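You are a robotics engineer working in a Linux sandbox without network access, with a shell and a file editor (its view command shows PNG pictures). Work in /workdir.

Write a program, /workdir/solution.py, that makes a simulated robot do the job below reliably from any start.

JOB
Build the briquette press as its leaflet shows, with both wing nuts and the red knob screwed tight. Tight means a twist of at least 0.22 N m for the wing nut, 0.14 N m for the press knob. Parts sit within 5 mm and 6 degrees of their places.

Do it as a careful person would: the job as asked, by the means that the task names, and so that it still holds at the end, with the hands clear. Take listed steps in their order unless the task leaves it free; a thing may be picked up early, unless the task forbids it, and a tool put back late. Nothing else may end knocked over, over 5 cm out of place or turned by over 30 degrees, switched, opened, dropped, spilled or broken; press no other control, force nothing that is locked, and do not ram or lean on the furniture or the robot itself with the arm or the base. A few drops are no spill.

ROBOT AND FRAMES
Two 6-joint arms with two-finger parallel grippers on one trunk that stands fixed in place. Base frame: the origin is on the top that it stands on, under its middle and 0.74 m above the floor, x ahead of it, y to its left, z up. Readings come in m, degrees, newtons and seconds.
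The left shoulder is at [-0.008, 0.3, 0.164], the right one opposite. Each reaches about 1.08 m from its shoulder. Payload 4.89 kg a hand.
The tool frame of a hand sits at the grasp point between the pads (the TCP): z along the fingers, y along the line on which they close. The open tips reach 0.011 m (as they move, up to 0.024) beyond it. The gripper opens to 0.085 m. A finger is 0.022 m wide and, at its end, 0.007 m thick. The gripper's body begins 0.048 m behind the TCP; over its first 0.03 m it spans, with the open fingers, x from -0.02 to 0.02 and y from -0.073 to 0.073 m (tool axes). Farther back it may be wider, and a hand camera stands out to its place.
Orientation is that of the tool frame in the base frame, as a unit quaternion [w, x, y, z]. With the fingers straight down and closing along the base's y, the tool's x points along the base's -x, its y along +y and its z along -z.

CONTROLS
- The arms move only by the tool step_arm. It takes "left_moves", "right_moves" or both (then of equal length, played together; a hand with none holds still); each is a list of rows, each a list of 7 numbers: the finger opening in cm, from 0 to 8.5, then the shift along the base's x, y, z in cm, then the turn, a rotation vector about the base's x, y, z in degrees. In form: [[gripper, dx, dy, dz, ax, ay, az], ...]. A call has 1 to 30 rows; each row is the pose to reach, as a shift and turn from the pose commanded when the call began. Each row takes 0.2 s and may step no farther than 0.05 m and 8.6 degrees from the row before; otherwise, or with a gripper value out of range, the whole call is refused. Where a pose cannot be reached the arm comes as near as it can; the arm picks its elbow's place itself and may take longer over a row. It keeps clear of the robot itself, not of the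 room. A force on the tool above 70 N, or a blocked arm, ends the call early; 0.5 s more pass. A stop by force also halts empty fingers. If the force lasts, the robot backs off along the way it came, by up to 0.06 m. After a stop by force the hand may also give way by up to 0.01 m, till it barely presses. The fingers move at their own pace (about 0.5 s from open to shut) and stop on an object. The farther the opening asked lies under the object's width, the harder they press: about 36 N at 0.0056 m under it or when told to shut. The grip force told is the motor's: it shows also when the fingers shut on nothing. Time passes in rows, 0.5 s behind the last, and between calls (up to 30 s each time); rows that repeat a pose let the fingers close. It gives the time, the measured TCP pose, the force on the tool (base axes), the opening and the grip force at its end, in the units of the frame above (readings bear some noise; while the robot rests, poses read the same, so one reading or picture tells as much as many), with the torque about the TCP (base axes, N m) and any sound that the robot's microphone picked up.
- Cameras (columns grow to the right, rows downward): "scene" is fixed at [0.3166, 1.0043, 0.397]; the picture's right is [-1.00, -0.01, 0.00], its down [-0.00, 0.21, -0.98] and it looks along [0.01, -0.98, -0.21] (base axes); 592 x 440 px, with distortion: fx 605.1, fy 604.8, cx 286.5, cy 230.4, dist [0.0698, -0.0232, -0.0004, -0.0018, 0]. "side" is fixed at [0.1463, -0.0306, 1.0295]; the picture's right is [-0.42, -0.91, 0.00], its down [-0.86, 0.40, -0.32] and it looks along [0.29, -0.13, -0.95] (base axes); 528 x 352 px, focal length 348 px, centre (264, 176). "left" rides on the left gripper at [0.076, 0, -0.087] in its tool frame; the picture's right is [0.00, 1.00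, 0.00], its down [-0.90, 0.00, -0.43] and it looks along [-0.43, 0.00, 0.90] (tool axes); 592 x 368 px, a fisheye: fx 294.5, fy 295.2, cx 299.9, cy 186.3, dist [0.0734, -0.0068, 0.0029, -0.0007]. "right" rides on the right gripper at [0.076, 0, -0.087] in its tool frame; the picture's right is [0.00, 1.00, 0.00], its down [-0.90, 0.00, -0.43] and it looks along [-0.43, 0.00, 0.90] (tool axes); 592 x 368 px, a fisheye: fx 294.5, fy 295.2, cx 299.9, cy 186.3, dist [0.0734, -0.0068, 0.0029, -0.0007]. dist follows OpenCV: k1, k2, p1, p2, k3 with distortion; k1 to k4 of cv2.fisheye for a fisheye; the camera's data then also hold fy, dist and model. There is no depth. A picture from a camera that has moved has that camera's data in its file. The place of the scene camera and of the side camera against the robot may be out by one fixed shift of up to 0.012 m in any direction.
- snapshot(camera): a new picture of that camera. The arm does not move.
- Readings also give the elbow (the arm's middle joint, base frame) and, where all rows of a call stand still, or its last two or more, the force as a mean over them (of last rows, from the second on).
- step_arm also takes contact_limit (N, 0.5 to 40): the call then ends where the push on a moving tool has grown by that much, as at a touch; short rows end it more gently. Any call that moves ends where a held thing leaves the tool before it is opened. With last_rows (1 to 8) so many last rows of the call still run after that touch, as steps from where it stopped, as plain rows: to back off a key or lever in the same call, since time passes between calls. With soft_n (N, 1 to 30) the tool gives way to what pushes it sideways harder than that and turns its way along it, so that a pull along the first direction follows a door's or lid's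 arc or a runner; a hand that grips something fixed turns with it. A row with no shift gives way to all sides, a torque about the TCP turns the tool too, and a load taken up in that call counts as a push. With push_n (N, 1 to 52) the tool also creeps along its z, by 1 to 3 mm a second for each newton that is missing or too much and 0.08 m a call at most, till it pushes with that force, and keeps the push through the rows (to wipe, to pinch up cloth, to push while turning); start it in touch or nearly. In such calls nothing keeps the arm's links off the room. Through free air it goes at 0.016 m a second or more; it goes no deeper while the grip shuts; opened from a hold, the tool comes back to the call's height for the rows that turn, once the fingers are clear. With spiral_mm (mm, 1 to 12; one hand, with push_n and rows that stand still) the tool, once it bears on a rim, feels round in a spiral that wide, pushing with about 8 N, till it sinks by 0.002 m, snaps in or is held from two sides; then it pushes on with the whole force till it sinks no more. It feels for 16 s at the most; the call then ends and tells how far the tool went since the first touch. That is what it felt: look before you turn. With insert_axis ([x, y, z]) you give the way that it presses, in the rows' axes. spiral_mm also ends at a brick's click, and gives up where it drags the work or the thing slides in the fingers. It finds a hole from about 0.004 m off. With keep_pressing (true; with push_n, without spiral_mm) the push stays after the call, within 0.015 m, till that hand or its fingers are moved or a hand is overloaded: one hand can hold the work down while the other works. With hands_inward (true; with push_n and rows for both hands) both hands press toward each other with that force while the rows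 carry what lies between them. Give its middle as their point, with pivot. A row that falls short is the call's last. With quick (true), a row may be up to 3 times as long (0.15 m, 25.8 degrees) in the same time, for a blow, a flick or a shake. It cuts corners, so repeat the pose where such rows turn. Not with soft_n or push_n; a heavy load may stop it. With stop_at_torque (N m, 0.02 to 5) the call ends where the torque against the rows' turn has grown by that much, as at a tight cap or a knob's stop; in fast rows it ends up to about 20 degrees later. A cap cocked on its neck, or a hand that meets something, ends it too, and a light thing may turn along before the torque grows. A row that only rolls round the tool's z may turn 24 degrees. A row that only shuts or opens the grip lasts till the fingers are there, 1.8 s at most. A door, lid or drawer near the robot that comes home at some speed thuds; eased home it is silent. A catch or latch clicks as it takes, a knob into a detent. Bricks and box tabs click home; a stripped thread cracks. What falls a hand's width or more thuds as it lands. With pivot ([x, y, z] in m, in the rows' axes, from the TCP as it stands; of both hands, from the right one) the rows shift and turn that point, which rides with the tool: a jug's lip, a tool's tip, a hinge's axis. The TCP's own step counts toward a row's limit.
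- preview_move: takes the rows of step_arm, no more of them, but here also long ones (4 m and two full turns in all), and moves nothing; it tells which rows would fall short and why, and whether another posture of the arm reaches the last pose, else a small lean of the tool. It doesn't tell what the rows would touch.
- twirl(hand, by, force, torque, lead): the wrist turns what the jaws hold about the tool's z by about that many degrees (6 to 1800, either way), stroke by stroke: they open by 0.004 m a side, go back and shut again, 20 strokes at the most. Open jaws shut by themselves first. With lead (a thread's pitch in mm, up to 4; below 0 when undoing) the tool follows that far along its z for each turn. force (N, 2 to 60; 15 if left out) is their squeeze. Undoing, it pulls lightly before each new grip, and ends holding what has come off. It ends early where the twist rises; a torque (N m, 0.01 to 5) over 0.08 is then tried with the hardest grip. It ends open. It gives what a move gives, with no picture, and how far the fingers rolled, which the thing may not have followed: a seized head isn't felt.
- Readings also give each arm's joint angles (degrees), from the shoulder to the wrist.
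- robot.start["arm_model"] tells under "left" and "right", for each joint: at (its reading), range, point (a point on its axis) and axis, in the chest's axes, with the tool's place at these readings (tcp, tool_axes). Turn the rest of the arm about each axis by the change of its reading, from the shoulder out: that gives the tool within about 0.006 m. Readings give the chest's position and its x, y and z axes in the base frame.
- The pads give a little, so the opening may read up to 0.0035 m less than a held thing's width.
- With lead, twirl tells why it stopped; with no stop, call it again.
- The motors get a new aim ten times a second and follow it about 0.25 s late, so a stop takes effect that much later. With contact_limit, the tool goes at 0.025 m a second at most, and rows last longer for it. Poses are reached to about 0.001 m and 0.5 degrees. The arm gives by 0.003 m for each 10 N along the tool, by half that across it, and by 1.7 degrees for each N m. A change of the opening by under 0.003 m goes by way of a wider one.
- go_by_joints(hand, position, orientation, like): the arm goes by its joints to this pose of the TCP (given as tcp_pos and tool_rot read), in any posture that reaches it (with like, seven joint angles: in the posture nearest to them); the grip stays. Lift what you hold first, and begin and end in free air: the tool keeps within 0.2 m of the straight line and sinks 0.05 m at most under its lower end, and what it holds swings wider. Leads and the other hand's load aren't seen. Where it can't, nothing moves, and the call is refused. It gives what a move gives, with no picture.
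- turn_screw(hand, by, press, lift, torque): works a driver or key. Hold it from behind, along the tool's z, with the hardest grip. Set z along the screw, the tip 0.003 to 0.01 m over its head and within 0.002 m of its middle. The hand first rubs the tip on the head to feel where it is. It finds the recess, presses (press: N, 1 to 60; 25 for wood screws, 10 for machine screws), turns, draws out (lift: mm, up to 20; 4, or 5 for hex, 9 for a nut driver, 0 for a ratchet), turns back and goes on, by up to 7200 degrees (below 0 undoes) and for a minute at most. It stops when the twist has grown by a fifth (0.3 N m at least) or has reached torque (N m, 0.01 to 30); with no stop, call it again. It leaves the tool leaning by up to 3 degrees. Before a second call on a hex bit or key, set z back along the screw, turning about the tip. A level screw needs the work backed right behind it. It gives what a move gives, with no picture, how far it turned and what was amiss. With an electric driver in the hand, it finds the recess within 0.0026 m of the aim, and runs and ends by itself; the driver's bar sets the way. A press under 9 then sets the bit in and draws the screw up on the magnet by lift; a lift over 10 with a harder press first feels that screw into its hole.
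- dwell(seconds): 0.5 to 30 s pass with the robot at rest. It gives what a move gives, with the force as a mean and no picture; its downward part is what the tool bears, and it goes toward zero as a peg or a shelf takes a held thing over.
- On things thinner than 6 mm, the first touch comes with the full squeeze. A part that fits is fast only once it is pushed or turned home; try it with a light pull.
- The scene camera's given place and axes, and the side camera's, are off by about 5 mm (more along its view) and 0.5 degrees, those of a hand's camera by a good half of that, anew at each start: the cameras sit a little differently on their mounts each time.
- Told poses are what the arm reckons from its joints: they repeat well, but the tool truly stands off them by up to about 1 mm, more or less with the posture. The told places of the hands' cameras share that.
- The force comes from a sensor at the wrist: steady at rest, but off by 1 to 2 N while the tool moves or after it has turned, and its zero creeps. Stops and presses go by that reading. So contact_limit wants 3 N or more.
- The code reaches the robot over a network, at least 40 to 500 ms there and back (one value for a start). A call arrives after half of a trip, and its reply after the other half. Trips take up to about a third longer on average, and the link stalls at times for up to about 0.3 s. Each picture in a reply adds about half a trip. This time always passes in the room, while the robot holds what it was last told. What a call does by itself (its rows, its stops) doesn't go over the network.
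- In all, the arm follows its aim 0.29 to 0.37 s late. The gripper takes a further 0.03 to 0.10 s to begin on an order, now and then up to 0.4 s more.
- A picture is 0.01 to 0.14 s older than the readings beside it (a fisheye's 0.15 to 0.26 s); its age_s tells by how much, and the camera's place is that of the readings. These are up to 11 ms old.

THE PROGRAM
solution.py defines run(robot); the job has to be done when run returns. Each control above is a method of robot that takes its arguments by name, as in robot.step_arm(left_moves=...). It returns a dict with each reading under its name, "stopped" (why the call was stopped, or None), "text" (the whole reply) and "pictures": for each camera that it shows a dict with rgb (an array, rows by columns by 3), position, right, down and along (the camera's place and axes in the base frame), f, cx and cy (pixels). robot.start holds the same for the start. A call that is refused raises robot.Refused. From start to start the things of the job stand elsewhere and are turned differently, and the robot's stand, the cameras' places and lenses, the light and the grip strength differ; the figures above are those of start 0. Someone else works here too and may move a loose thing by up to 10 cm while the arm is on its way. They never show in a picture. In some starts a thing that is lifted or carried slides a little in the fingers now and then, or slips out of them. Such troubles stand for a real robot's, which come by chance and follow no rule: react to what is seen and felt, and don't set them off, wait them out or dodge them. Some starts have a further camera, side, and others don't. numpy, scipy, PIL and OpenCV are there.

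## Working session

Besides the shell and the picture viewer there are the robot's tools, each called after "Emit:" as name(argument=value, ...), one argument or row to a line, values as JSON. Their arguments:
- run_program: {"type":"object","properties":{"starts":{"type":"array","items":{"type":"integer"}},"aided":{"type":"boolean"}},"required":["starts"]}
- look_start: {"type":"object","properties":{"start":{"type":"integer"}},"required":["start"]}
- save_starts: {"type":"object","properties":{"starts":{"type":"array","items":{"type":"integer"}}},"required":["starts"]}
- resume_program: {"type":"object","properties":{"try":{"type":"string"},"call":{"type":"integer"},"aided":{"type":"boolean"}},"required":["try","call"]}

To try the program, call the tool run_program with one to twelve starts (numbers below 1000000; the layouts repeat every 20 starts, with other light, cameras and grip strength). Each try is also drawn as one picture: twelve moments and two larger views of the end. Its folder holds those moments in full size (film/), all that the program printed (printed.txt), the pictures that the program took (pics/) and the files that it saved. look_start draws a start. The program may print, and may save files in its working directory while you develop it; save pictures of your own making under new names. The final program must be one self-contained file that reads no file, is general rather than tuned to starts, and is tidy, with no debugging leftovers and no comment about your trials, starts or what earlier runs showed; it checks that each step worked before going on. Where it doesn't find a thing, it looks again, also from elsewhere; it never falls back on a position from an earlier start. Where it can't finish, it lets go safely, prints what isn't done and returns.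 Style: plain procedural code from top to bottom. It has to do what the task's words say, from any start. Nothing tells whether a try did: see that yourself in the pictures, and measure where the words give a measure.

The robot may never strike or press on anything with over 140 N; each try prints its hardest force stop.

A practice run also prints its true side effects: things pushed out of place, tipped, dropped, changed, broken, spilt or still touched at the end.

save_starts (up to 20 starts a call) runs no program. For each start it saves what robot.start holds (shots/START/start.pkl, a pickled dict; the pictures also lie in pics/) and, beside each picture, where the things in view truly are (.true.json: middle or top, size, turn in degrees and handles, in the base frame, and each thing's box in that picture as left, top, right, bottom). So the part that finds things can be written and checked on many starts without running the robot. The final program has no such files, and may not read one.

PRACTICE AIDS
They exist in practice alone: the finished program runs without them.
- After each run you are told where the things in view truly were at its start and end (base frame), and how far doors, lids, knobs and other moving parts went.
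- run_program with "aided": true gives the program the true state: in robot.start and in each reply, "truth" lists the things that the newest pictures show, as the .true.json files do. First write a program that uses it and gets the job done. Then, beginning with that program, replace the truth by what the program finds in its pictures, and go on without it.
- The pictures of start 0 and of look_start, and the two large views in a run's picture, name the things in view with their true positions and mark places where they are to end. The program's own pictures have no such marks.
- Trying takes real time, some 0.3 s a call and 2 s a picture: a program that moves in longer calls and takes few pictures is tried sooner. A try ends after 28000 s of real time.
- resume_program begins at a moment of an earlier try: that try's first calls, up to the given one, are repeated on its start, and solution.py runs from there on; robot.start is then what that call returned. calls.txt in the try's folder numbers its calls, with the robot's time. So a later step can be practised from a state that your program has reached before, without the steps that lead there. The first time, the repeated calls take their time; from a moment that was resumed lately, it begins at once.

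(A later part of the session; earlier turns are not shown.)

View /workdir/v/layouts.png

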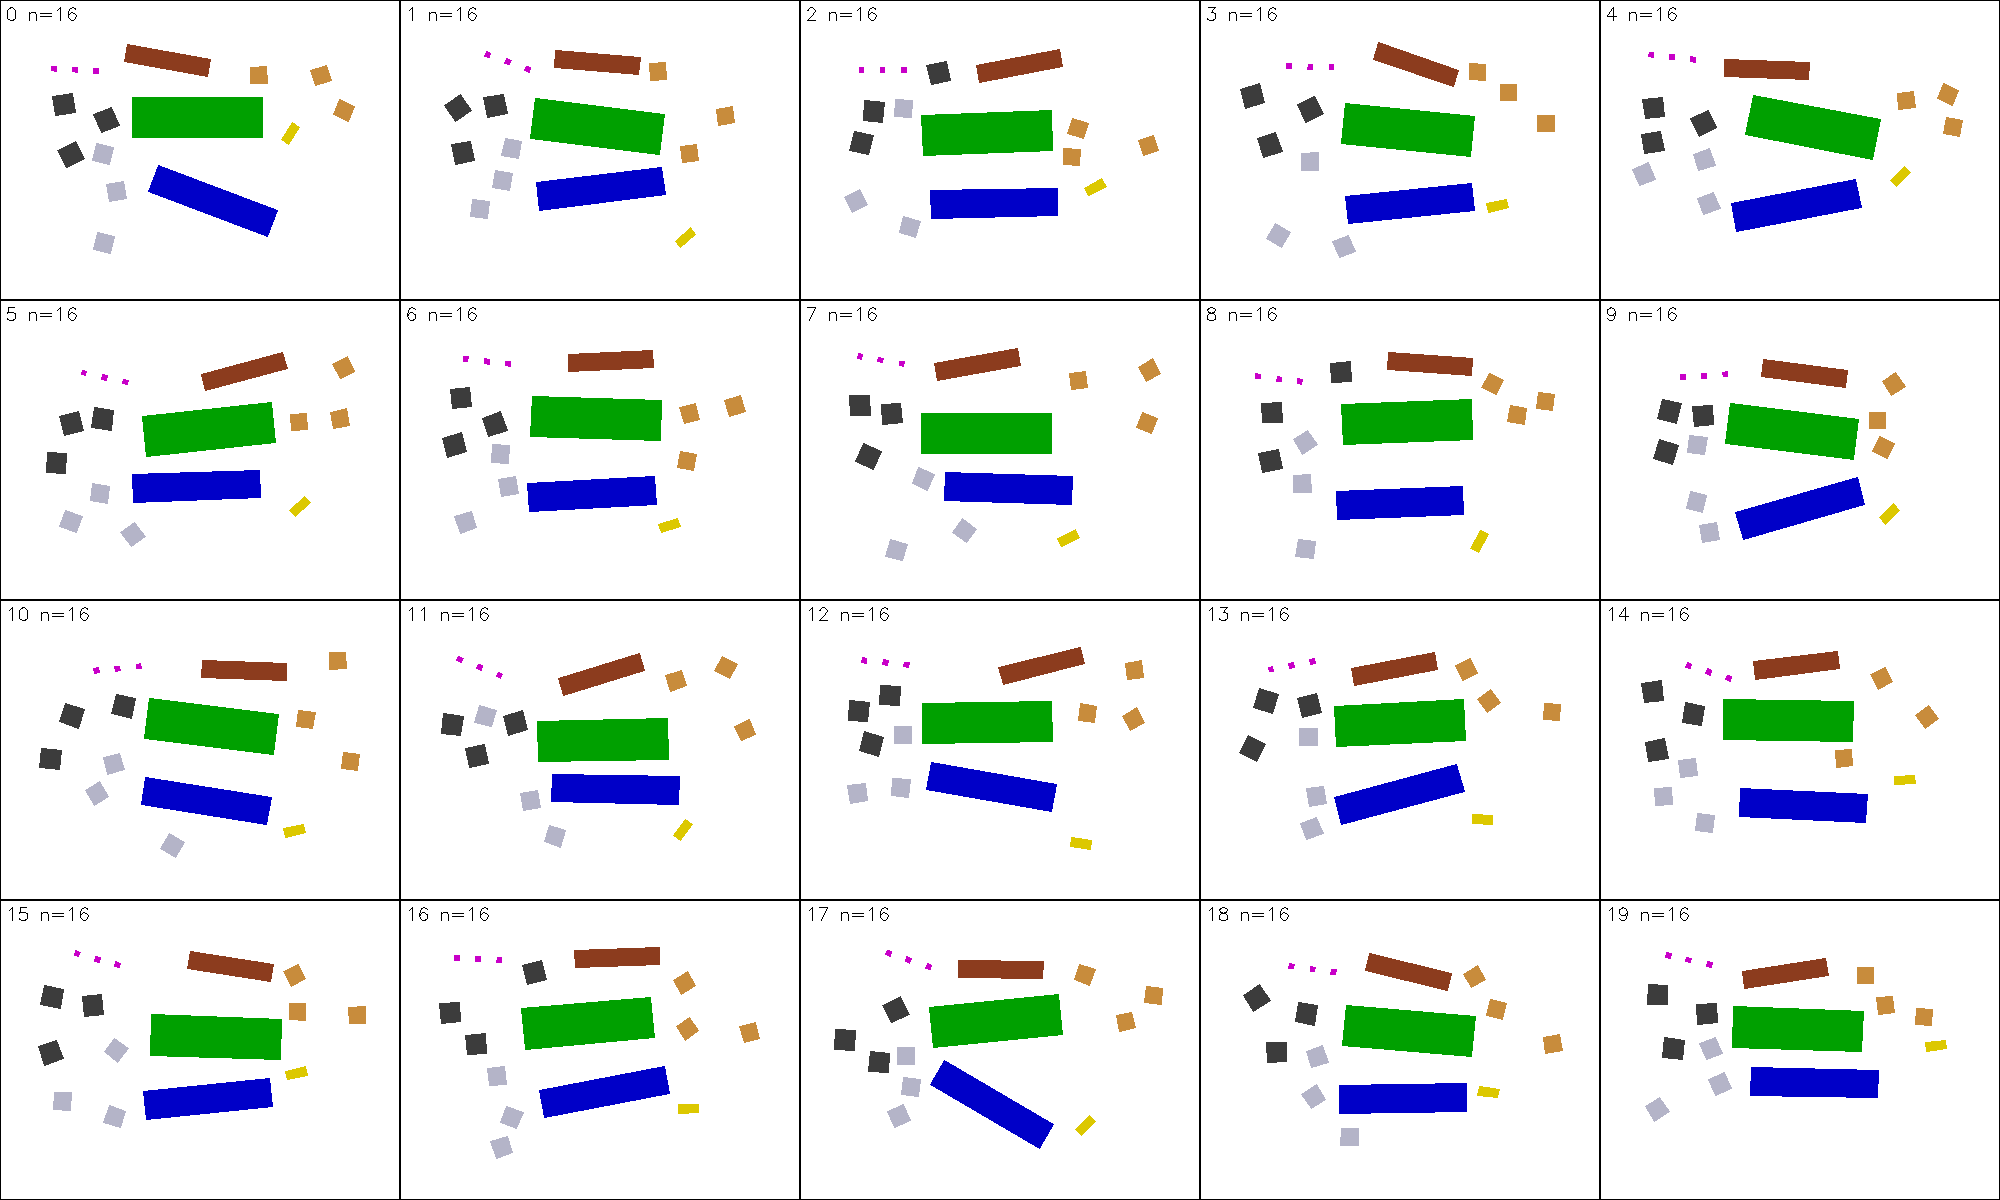

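```bash
cd /workdir && cat > lib0.py <<'E'
import pickle, time
import numpy as np, cv2
from scipy.spatial.transform import Rotation as Rot
np.set_printoptions(suppress=True,precision=4,linewidth=200)
DOWN=np.diag([-1.,1.,-1.])
S={}
SHOTS=[]
def rz(a): return Rot.from_euler('z',a,degrees=True).as_matrix()
def ry(a): return Rot.from_euler('y',a,degrees=True).as_matrix()
def rx(a): return Rot.from_euler('x',a,degrees=True).as_matrix()
def pose(h):
    r=S['r'];q=r[h+'_tool_rot']
    return np.array(r[h+'_tcp_pos']),Rot.from_quat([q[1],q[2],q[3],q[0]]).as_matrix()
def init(robot):
    S['robot']=robot;S['r']=robot.start
    S['g']={h:min(8.5,robot.start[h+'_width']*100) for h in('left','right')}
def move(h,p=None,R=None,g=None,step=.04,turn=8,hold=0,**kw):
    p0,R0=pose(h)
    p=p0 if p is None else np.array(p,float);R=R0 if R is None else R
    if g is not None:S['g'][h]=g
    d=p-p0;rv=Rot.from_matrix(R@R0.T).as_rotvec(degrees=True)
    n=int(max(1,np.ceil(np.linalg.norm(d)/step),np.ceil(np.linalg.norm(rv)/turn)))
    if n+hold>30:
        move(h,p0+d/2,Rot.from_rotvec(rv/2,degrees=True).as_matrix()@R0,g,step,turn,0,**kw)
        if S['r']['stopped']: return S['r']
        return move(h,p,R,g,step,turn,hold,**kw)
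    rows=[[S['g'][h],*(d*100*k/n),*(rv*k/n)] for k in list(range(1,n+1))+[n]*hold]
    S['r']=S['robot'].step_arm(**{h+'_moves':[[float(x) for x in r] for r in rows]},**kw)
    if S['r']['stopped']: print('STOP',S['r']['stopped'])
    return S['r']
def snap(c,tag=''):
    r=S['robot'].snapshot(camera=c)
    SHOTS.append((tag,c,r))
    return r
def save():
    pickle.dump(SHOTS,open('shots.pkl','wb'))
E
cat > exp.py <<'E'
def run(robot):
    init(robot)
    print(robot.start.keys()); print([m for m in dir(robot)])
    r=move('left',[.45,-.02,.36]);print(r['text'],r.keys(),list(r['pictures']))
    for y in (0.0,-.12,-.24):
        for x,z in((.62,.32),(.545,.20)):
            move('left',[x-.02,y,z],ry(-30)@DOWN); r=snap('left','leaf')
    print(r['text'],r.keys())
    move('left',[.45,-.13,.30],DOWN); snap('left','top')
    move('left',[.35,-.13,.30],ry(25)@DOWN); snap('left','top')
    move('left',[.35,.08,.25],ry(25)@DOWN); snap('left','top')
    move('left',[.35,.3,.3],DOWN)
    move('right',[.35,-.35,.25],ry(25)@DOWN); snap('right','top')
    r=move('right',[.38,-.13,.2],ry(25)@DOWN); r=snap('right','top')
    print(r.get('truth'))
    save()
E
cat lib0.py exp.py > solution.py
```

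```text
(no output)
```

Emit:
look_start(
  start=3,
)

```text
clock: 0.0
left_tcp_pos: [0.3839, -0.0606, 0.3434]
left_tool_rot: [0.001, 0.0, 1.0, -0.001]
left_force: [0.0, 0.0, 0.0]
left_wrist_torque: [0.0, 0.0, 0.0]
left_width: 0.0852
left_grip_force: 0.1
left_joint angles: [42.7, 9.7, 0.0, 80.0, 89.8, 90.0, 42.6]
left_elbow: [0.1079, 0.3658, 0.5829]
right_tcp_pos: [0.4194, -0.5944, 0.2634]
right_tool_rot: [0.0, -0.001, 1.0, 0.0]
right_force: [0.0, 0.0, 0.0]
right_wrist_torque: [0.0, 0.0, 0.0]
right_width: 0.0852
right_grip_force: 0.0
right_joint angles: [-45.5, -15.0, 0.0, 115.1, 100.2, 90.0, -45.6]
right_elbow: [-0.012, -0.3369, 0.5751]
chest position: [0.0001, 0.0002, 0.1638]
chest axes: [[1.0, 0.0004, 0.0], [-0.0004, 1.0, 0.0], [0.0, 0.0, 1.0]]
pictures: runs/002_start3/pics/000_scene.png, runs/002_start3/pics/000_right.png, runs/002_start3/pics/000_left.png, runs/002_start3/pics/000_side.png
```

```bash
cd /workdir && cat > cam.py <<'E'
import numpy as np, cv2
def project(pic,P):
    P=np.asarray(P,float)-pic['position']
    x,y,z=P@pic['right'],P@pic['down'],P@pic['along']
    fx,fy=pic['f'],pic.get('fy',pic['f'])
    if pic.get('model')=='fisheye':
        r=np.hypot(x,y)+1e-12;t=np.arctan2(r,z);k=pic['dist'];t2=t*t
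        s=t*(1+t2*(k[0]+t2*(k[1]+t2*(k[2]+t2*k[3]))))/r
        a,b=x*s,y*s
    else:
        a,b=x/z,y/z
        if 'dist' in pic:
            k1,k2,p1,p2,k3=pic['dist'];r2=a*a+b*b;s=1+r2*(k1+r2*(k2+r2*k3))
            a,b=a*s+2*p1*a*b+p2*(r2+2*a*a),b*s+p1*(r2+2*b*b)+2*p2*a*b
    return np.stack([pic['cx']+fx*a,pic['cy']+fy*b],-1)
def rays(pic,uv):
    uv=np.asarray(uv,float);fx,fy=pic['f'],pic.get('fy',pic['f'])
    a=(uv[...,0]-pic['cx'])/fx;b=(uv[...,1]-pic['cy'])/fy
    if pic.get('model')=='fisheye':
        td=np.hypot(a,b)+1e-12;t=td.copy();k=pic['dist']
        for _ in range(12):
            t2=t*t;t=td/(1+t2*(k[0]+t2*(k[1]+t2*(k[2]+t2*k[3]))))
        d=np.stack([a/td*np.sin(t),b/td*np.sin(t),np.cos(t)],-1)
    else:
        if 'dist' in pic:
            K=np.array([[fx,0,pic['cx']],[0,fy,pic['cy']],[0,0,1]])
            n=cv2.undistortPoints(uv.reshape(-1,1,2),K,np.array(pic['dist'])).reshape(uv.shape);a,b=n[...,0],n[...,1]
        d=np.stack([a,b,np.ones_like(a)],-1);d/=np.linalg.norm(d,axis=-1,keepdims=True)
    return d@np.array([pic['right'],pic['down'],pic['along']])
def onplane(pic,uv,z):
    d=rays(pic,uv);return pic['position']+d*((z-pic['position'][2])/d[...,2])[...,None]
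def tri(obs):
    A=np.zeros((3,3));b=np.zeros(3)
    for pic,uv in obs:
        d=rays(pic,uv);M=np.eye(3)-np.outer(d,d);A+=M;b+=M@pic['position']
    return np.linalg.solve(A,b)
E
python3 -c "
import pickle,cv2,numpy as np
s=pickle.load(open('shots/0/start.pkl','rb'))
from cam import *
P=s['pictures']
print(tri([(P['side'],(297,17)),(P['scene'],(121,124))]))
print(tri([(P['side'],(183,171)),(P['left'],(357,107))]))
"
```

```text
[ 0.69856115 -0.37206336  0.34070865]
[0.54336207 0.04552942 0.0859288 ]
```

```bash
cd /workdir && sed -i 's/for x,z in((.62,.32),(.545,.20)):/for x,z in((.60,.30),(.55,.20)):/; s/ry(-30)/ry(-38)/' exp.py && cat lib0.py exp.py > solution.py
```

```text
(no output)
```

Emit:
run_program(
  starts=[0],
  aided=true,
)

```text
start 0: the program ran to its end; ended at 23 s after 24 calls; force stops 0; side effects: none; picture: runs/003_start0/film.png
truly, at the start (base frame, m): press base middle [0.405, -0.131, 0.054], turned -90.0 degrees; core pin middle [0.507, 0.168, 0.055], turned -93.0 degrees; ejector disc middle [0.251, 0.037, 0.008], turned -78.0 degrees; press pipe middle [0.328, 0.132, 0.038], turned -63.0 degrees; hollow plunger middle [0.493, -0.259, 0.056], turned -88.0 degrees; core pin middle [0.505, 0.124, 0.055], turned -93.0 degrees; ejector disc middle [0.144, 0.063, 0.008], turned -102.0 degrees; press pipe middle [0.4, 0.058, 0.038], turned -68.0 degrees; hollow plunger middle [0.42, -0.437, 0.056], turned -113.0 degrees; core pin middle [0.502, 0.08, 0.055], turned -93.0 degrees; ejector disc middle [0.329, 0.065, 0.008], turned -103.0 degrees; press pipe middle [0.432, 0.147, 0.038], turned -81.0 degrees; hollow plunger middle [0.493, -0.389, 0.056], turned -72.0 degrees; guide plate middle [0.231,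 -0.164, 0.017], turned -111.0 degrees; press bar middle [0.524, -0.069, 0.016], turned -100.0 degrees; wing nut middle [0.372, -0.325, 0.013], turned -32.0 degrees
truly, at the end (base frame, m): press base middle [0.405, -0.131, 0.054], turned -90.0 degrees; core pin middle [0.507, 0.168, 0.055], turned -93.0 degrees; ejector disc middle [0.251, 0.037, 0.008], turned -78.0 degrees; press pipe middle [0.328, 0.132, 0.038], turned -63.0 degrees; hollow plunger middle [0.493, -0.259, 0.056], turned -88.0 degrees; core pin middle [0.505, 0.124, 0.055], turned -93.0 degrees; ejector disc middle [0.144, 0.063, 0.008], turned -102.0 degrees; press pipe middle [0.4, 0.058, 0.038], turned -68.0 degrees; hollow plunger middle [0.42, -0.437, 0.056], turned -113.0 degrees; core pin middle [0.502, 0.08, 0.055], turned -93.0 degrees; ejector disc middle [0.329, 0.065, 0.008], turned -103.0 degrees; press pipe middle [0.432, 0.147, 0.038], turned -81.0 degrees; hollow plunger middle [0.493, -0.389, 0.056], turned -72.0 degrees; guide plate middle [0.231, -0.164, 0.017], turned -111.0 degrees; press bar middle [0.524, -0.069, 0.016], turned -100.0 degrees; wing nut middle [0.372, -0.325, 0.013], turned -32.0 degrees
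'right_grip_force', 'right_joint angles', 'right_elbow', "left joints allow a turn about the tool's z of", 'chest position', 'chest axes', 'truth', 'pictures']) []
taken dict_keys(['stopped', 'text', 'taken', 'truth', 'pictures'])
[{'name': 'press base', 'centre': [0.405, -0.131, 0.054], 'size': [0.27, 0.084, 0.108], 'yaw': -90.0, 'tilt': 0, 'foot_top_z': [0.0, 0.108]}, {'name': 'core pin', 'centre': [0.507, 0.168, 0.055], 'size': [0.01, 0.01, 0.1], 'yaw': -93.0, 'tilt': 0, 'foot_top_z': [0.005, 0.105]}, {'name': 'ejector disc', 'centre': [0.251, 0.037, 0.008], 'size': [0.036, 0.036, 0.016], 'yaw': -78.0, 'tilt': 0, 'foot_top_z': [0.0, 0.016]}, {'name': 'press pipe', 'centre': [0.328, 0.132, 0.038], 'size': [0.041, 0.041, 0.075], 'yaw': -63.0, 'tilt': 0, 'foot_top_z': [0.0, 0.075]}, {'name': 'hollow plunger', 'centre': [0.493, -0.259, 0.056], 'size': [0.034, 0.034, 0.112], 'yaw': -88.0, 'tilt': 0, 'foot_top_z': [0.0, 0.112]}, {'name': 'core pin', 'centre': [0.505, 0.124, 0.055], 'size': [0.01, 0.01, 0.1], 'yaw': -93.0, 'tilt': 0, 'foot_top_z': [0.005, 0.105]}, {'name': 'ejector disc', 'centre': [0.144, 0.063, 0.008], 'size': [0.036, 0.036, 0.016], 'yaw': -102.0, 'tilt': 0, 'foot_top_z': [0.0, 0.016]}, {'name': 'press pipe', 'centre': [0.4, 0.058, 0.038], 'size': [0.041, 0.041, 0.075], 'yaw': -68.0, 'tilt': 0, 'foot_top_z': [0.0, 0.075]}, {'name': 'hollow plunger', 'centre': [0.42, -0.437, 0.056], 'size': [0.034, 0.034, 0.112], 'yaw': -113.0, 'tilt': 0, 'foot_top_z': [0.0, 0.112]}, {'name': 'core pin', 'centre': [0.502, 0.08, 0.055], 'size': [0.01, 0.01, 0.1], 'yaw': -93.0, 'tilt': 0, 'foot_top_z': [0.005, 0.105]}, {'name': 'ejector disc', 'centre': [0.329, 0.065, 0.008], 'size': [0.036, 0.036, 0.016], 'yaw': -103.0, 'tilt': 0, 'foot_top_z': [0.0, 0.016]}, {'name': 'press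 pipe', 'centre': [0.432, 0.147, 0.038], 'size': [0.041, 0.041, 0.075], 'yaw': -81.0, 'tilt': 0, 'foot_top_z': [0.0, 0.075]}, {'name': 'hollow plunger', 'centre': [0.493, -0.389, 0.056], 'size': [0.034, 0.034, 0.112], 'yaw': -72.0, 'tilt': 0, 'foot_top_z': [0.0, 0.112]}, {'name': 'guide plate', 'centre': [0.231, -0.164, 0.017], 'size': [0.264, 0.058, 0.01], 'yaw': -111.0, 'tilt': 0, 'foot_top_z': [0.012, 0.022]}, {'name': 'press bar', 'centre': [0.524, -0.069, 0.016], 'size': [0.176, 0.036, 0.031], 'yaw': -100.0, 'tilt': 0, 'foot_top_z': [0.0, 0.031]}, {'name': 'wing nut', 'centre': [0.372, -0.325, 0.013], 'size': [0.042, 0.018, 0.026], 'yaw': -32.0, 'tilt': 0, 'foot_top_z': [0.0, 0.026]}]
```

```bash
cd /workdir && ls -R runs/003_start0 | head -60; cut -c1-900 runs/003_start0/printed.txt | head -40; cat runs/003_start0/calls.txt | cut -c1-200 | head -8; python3 -c "
import pickle,cv2,numpy as np
S=pickle.load(open('runs/003_start0/shots.pkl','rb'))
ims=[r['pictures'][c]['rgb'][::-1,::-1,::-1] for t,c,r in S]
print(len(ims))
L=[cv2.resize(i,None,fx=1.6,fy=1.6,interpolation=cv2.INTER_CUBIC) for i in ims]
cv2.imwrite('v/leaf.png',np.vstack([np.hstack(L[j:j+2]) for j in (0,2,4)]))
L.append(L[0]*0)
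cv2.imwrite('v/top.png',np.vstack([np.hstack(L[j:j+2]) for j in (6,8,10)]))
"
```

```text
runs/003_start0:
calls.txt
film
film.png
pics
printed.txt
shots.pkl
solution.py

runs/003_start0/film:
00_0s.png
01_0s.png
02_6s.png
03_6s.png
04_6s.png
05_13s.png
06_13s.png
07_19s.png
08_19s.png
09_19s.png
10_23s.png
11_23s.png

runs/003_start0/pics:
000_left.json
000_left.png
000_right.json
000_right.png
000_scene.json
000_scene.png
000_side.json
000_side.png
003_left.json
003_left.png
005_left.json
005_left.png
008_left.json
008_left.png
010_left.json
010_left.png
012_left.json
012_left.png
014_left.json
014_left.png
017_left.json
017_left.png
019_left.json
019_left.png
021_left.json
021_left.png
025_right.json
025_right.png
027_right.json
027_right.png
dict_keys(['stopped', 'text', 'clock', 'left_tcp_pos', 'left_tool_rot', 'left_force', 'left_wrist_torque', 'left_width', 'left_grip_force', 'left_joint angles', 'left_elbow', 'right_tcp_pos', 'right_tool_rot', 'right_force', 'right_wrist_torque', 'right_width', 'right_grip_force', 'right_joint angles', 'right_elbow', 'chest position', 'chest axes', 'truth', 'pictures', 'arm_model'])
['Refused', '__class__', '__delattr__', '__dict__', '__dir__', '__doc__', '__eq__', '__firstlineno__', '__format__', '__ge__', '__getattr__', '__getattribute__', '__getstate__', '__gt__', '__hash__', '__init__', '__init_subclass__', '__le__', '__lt__', '__module__', '__ne__', '__new__', '__reduce__', '__reduce_ex__', '__repr__', '__setattr__', '__sizeof__', '__static_attributes__', '__str__', '__subclasshook__', '__weakref__', '_answer', '_n', 'start']
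clock: 1.3
left_tcp_pos: [0.4502, -0.02, 0.3603]
left_tool_rot: [0.002, -0.001, 1.0, 0.0]
left_force: [-0.5, 0.4, 0.2]
left_wrist_torque: [-0.05, -0.05, 0.0]
left_width: 0.0853
left_grip_force: 0.0
left_joint angles: [35.3, 10.9, 0.0, 76.1, 87.2, 90.1, 35.4]
left_elbow: [0.1218, 0.3678, 0.581]
right_tcp_pos: [0.5467, -0.594, 0.2925]
right_tool_rot: [0.0, -0.001, 1.0, -0.001]
right_force: [-0.1, -0.1, 0.9]
right_wrist_torque: [0.0, -0.02, 0.01]
right_width: 0.0853
right_grip_force: 0.0
right_joint angles: [-34.7, 1.4, 0.0, 96.5, 98.1, 90.1, -34.8]
right_elbow: [0.0729, -0.4201, 0.589]
left joints allow a turn about the tool's z of: [210.0, -140.0]
chest position: [-0.0001, -0.0002, 0.1639]
chest axes: [[1.0, 0.0, 0.0], [0.0, 1.0, 0.0], [0.0, 0.0, 1.0]] dict_keys(['stopped', 'text', 'clock', 'left_tcp_pos', 'left_tool_rot', 'left_force', 'left_wrist_torque', 'left_width', 'left_grip_force', 'left_joint angles', 'left_elbow', 'right_tcp_pos', 'right_tool_rot', 'right_force', 'right_wrist_torque', 'right_width', 'right_grip_force', 'right_joint angles', 'right_elbow', "left joints allow a turn about the tool's z of", 'chest position', 'chest axes', 'truth', 'pictures']) []
taken dict_keys(['stopped', 'text', 'taken', 'truth', 'pictures'])
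[{'name': 'press base', 'centre': [0.405, -0.131, 0.054], 'size': [0.27, 0.084, 0.108], 'yaw': -90.0, 'tilt': 0, 'foot_top_z': [0.0, 0.108]}, {'name': 'core pin', 'centre': [0.507, 0.168, 0.055], 'size': [0.01, 0.01, 0.1], 'yaw': -93.0, 'tilt': 0, 'foot_top_z': [0.005, 0.105]}, {'name': 'ejector disc', 'centre': [0.251, 0.037, 0.008], 'size': [0.036, 0.036, 0.016], 'yaw': -78.0, 'tilt': 0, 'foot_top_z': [0.0, 0.016]}, {'name': 'press pipe', 'centre': [0.328, 0.132, 0.038], 'size': [0.041, 0.041, 0.075], 'yaw': -63.0, 'tilt': 0, 'foot_top_z': [0.0, 0.075]}, {'name': 'hollow plunger', 'centre': [0.493, -0.259, 0.056], 'size': [0.034, 0.034, 0.112], 'yaw': -88.0, 'tilt': 0, 'foot_top_z': [0.0, 0.112]}, {'name': 'core pin', 'centre': [0.505, 0.124, 0.055], 'size': [0.01, 0.01, 0.1], 'yaw': -93.0, 'tilt': 0, 'foot_top_z': [0.005, 0.105]}, {'name': 'ejector disc', 'centre': [0.144, 0.063, 0.00
1 1.3 s step_arm
2 3.1 s step_arm
3 3.2 s snapshot
4 4.6 s step_arm
5 4.7 s snapshot
6 6.4 s step_arm
7 6.5 s snapshot
8 7.8 s step_arm
11
```

View /workdir/v/leaf.png

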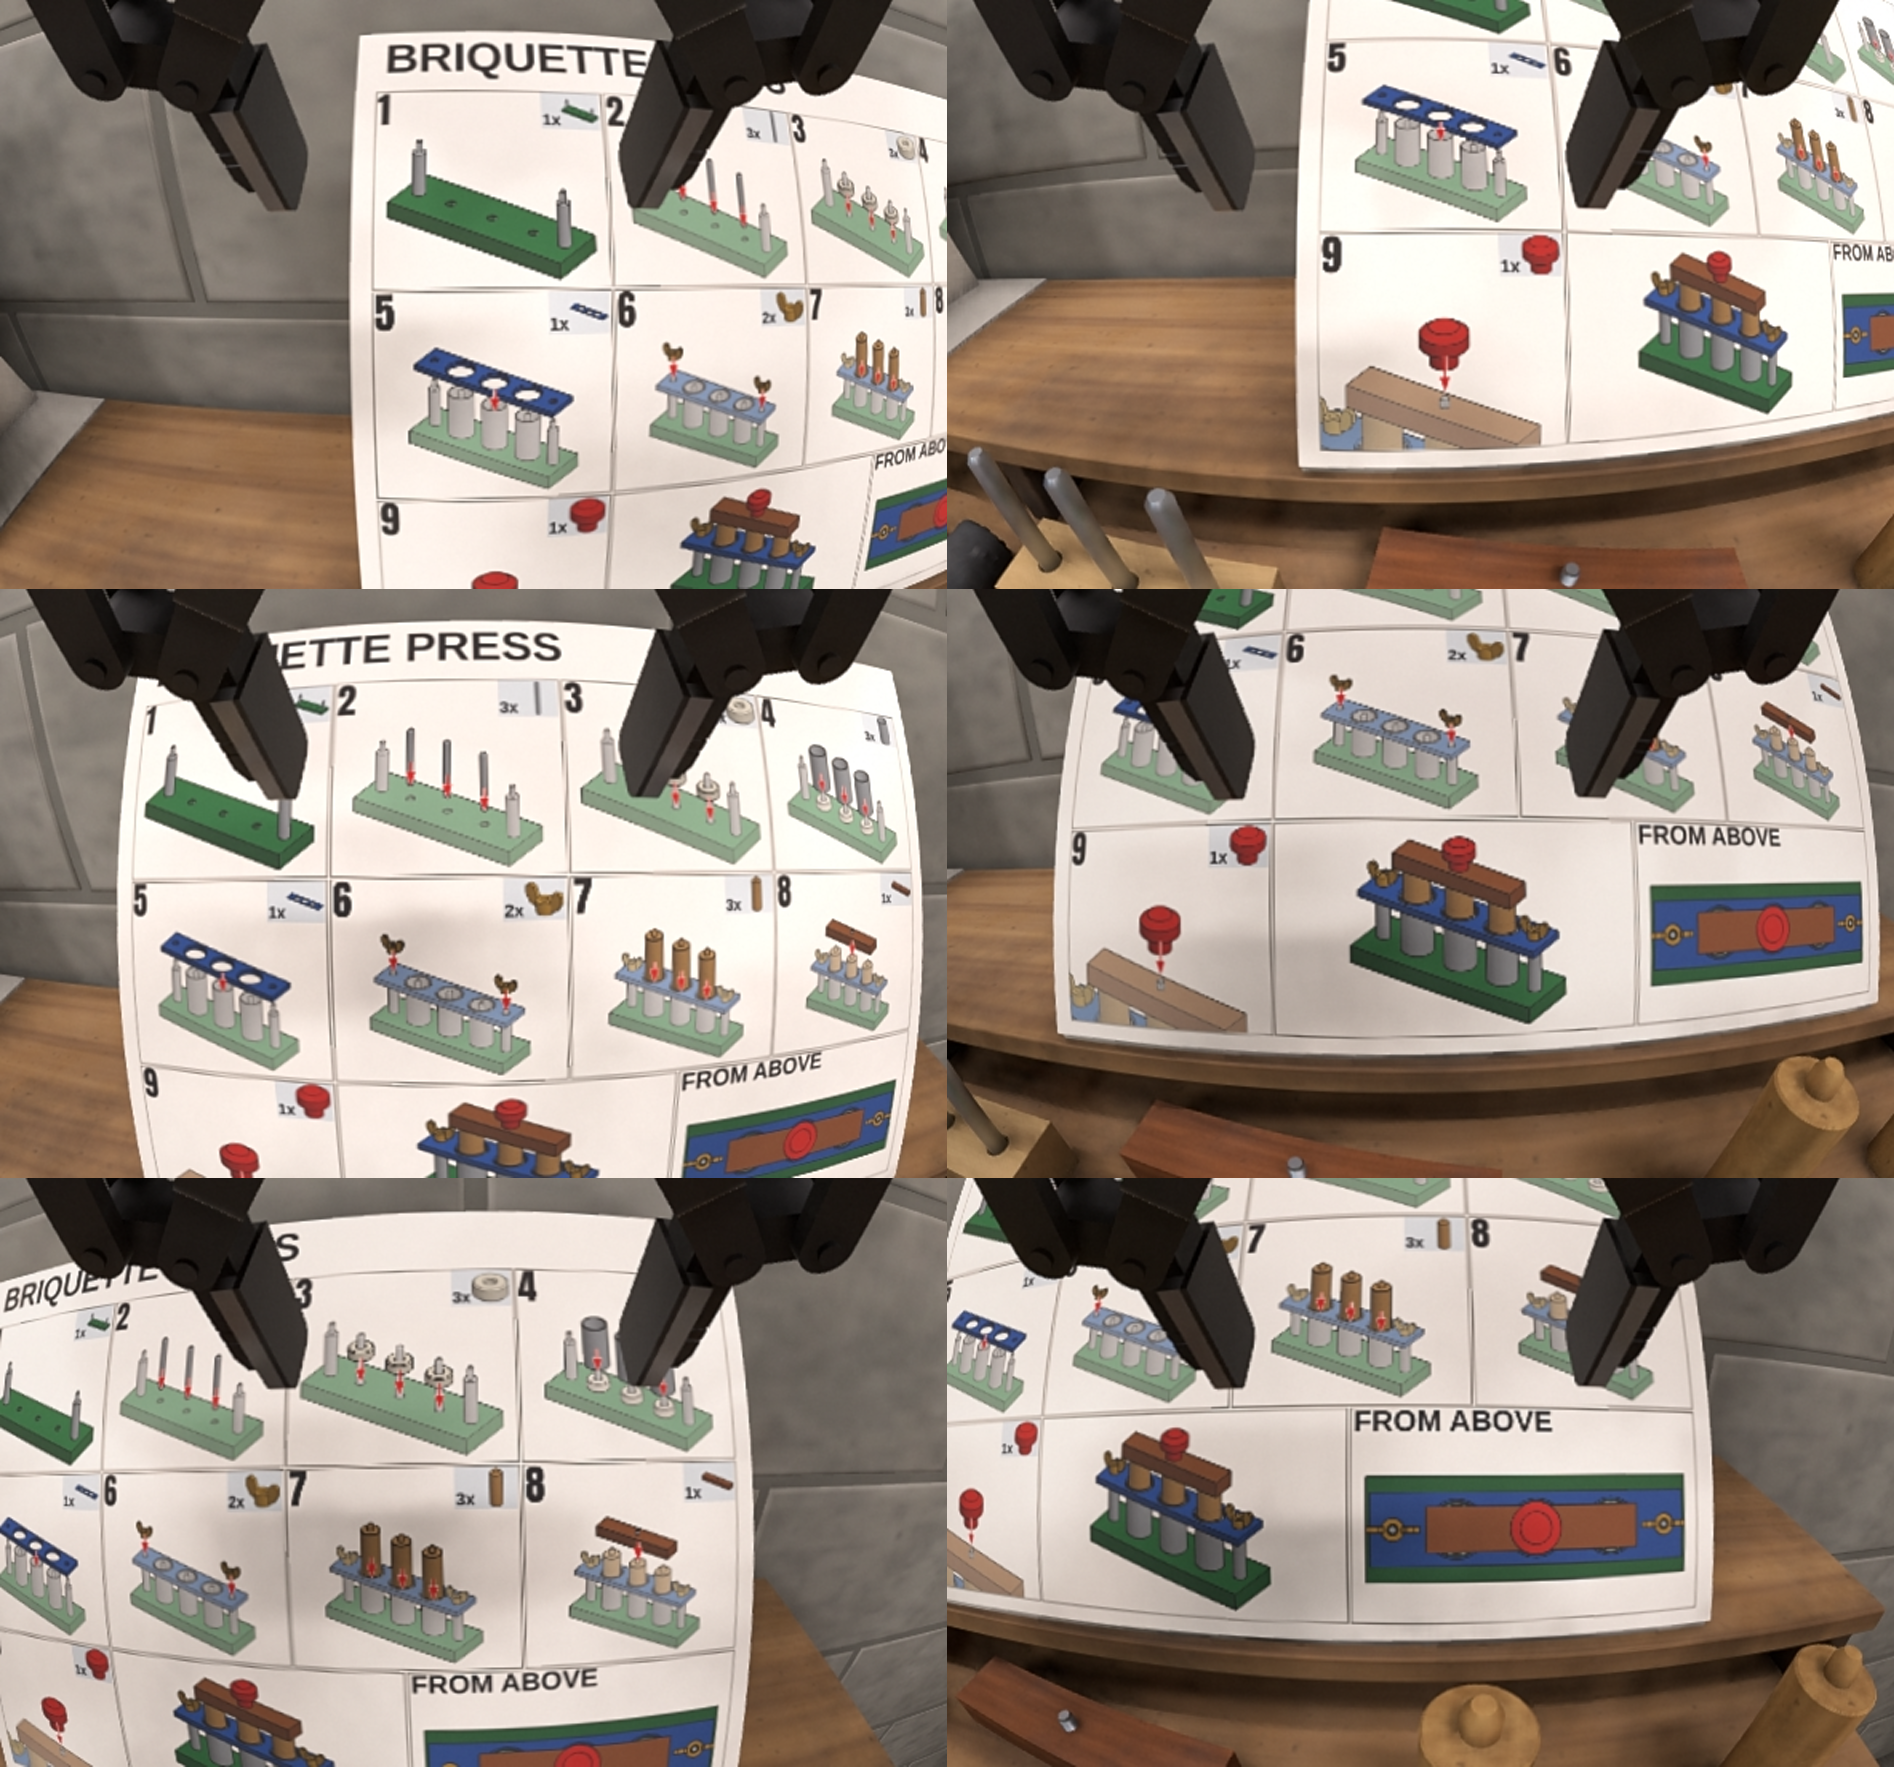

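View /workdir/v/top.png

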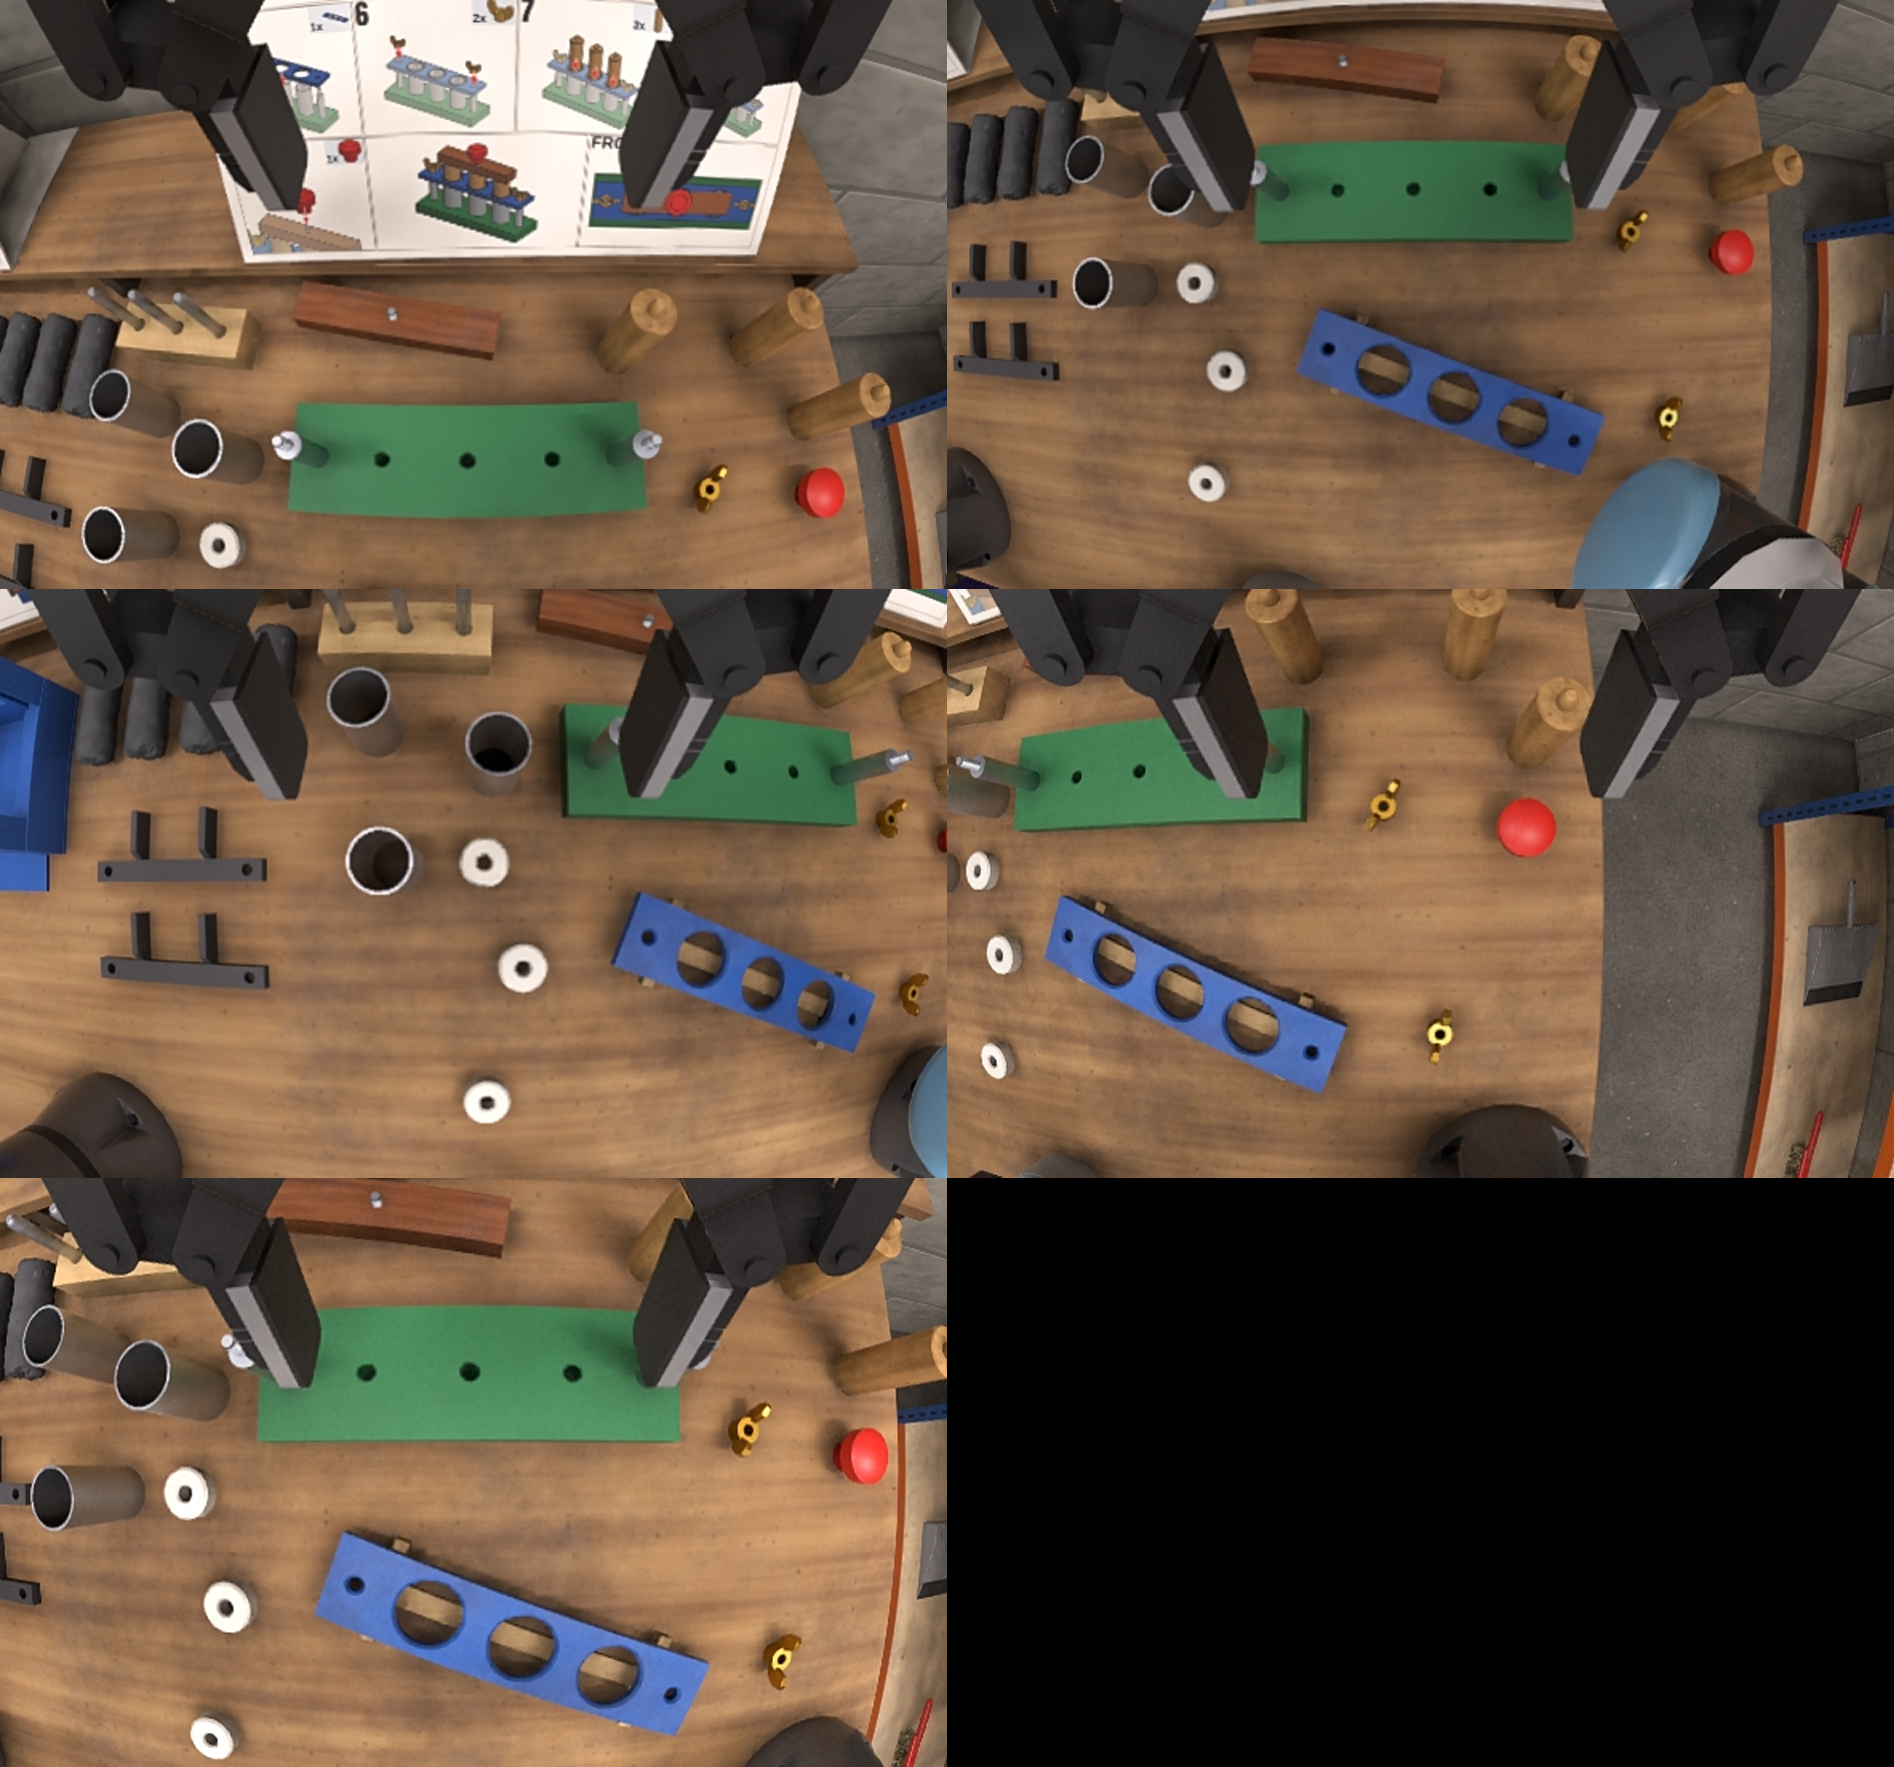

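```bash
cd /workdir && cat > exp.py <<'E'
def view(h,target,dist,yaw,tilt,roll=0,tag=''):
    R=rz(yaw)@rx(roll)@ry(tilt)@DOWN
    look=R@np.array([-.26,0,.966])
    cam=np.array(target)-look*dist
    p=cam-R@np.array([.076,0,-.087])
    if p[2]<.15: p=p-look*((.15-p[2])/-look[2])
    r=move(h,p,R,hold=2);print(h,tag,p,pose(h)[0]-p,r[h+'_joint angles'])
    s=S['robot'].snapshot(camera=h); s['state']={k:v for k,v in r.items() if k!='truth'}
    SHOTS.append((tag,h,s))
def run(robot):
    init(robot)
    B=[.405,-.131,.02]
    move('left',[.42,-.02,.33])
    for yaw,tilt,d,roll in [(0,0,.4,0),(0,0,.25,0),(0,20,.3,0),(0,-20,.25,0),(-45,0,.3,0),(-90,0,.3,0),(-90,-25,.3,0),(-130,0,.33,0),(-45,0,.3,15),(45,0,.3,0),(90,0,.3,0),(90,-20,.3,0),(0,-40,.28,0)]:
        view('left',B,d,yaw,tilt,roll,'base')
    for tg,tag in (([.36,.09,.03],'pipes'),([.5,.124,.07],'pins'),([.25,-.1,.02],'plate')):
        for yaw,tilt in((0,0),(-70,0),(50,-20)):
            view('left',tg,.2,yaw,tilt,0,tag)
    move('left',[.35,.35,.3],DOWN)
    for g in (0,1,2.5,4,6,8.5):
        r=move('left',g=g,hold=4);s=snap('left','grip');s['state']=r
    move('right',[.4,-.4,.3])
    for yaw,tilt,d,roll in [(0,0,.4,0),(0,0,.25,0),(0,20,.3,0),(45,0,.3,0),(90,0,.3,0),(90,-35,.3,0),(130,0,.33,0),(-45,0,.3,0),(-90,0,.3,0)]:
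        view('right',B,d,yaw,tilt,roll,'base')
    for tg,tag in (([.37,-.37,.02],'nut'),([.49,-.3,.08],'plunger'),([.5,-.07,.02],'bar')):
        for yaw,tilt in((0,0),(70,-15),(-70,-35)):
            view('right',tg,.2,yaw,tilt,0,tag)
    move('right',[.36,-.36,.2],DOWN)
    r=move('right',[.385,-.35,.06],DOWN,g=3,hold=2);s=snap('right','nutclose');s['state']=r
    move('right',[.36,-.36,.2],DOWN)
    save()
E
cat lib0.py exp.py > solution.py
```

```text
(no output)
```

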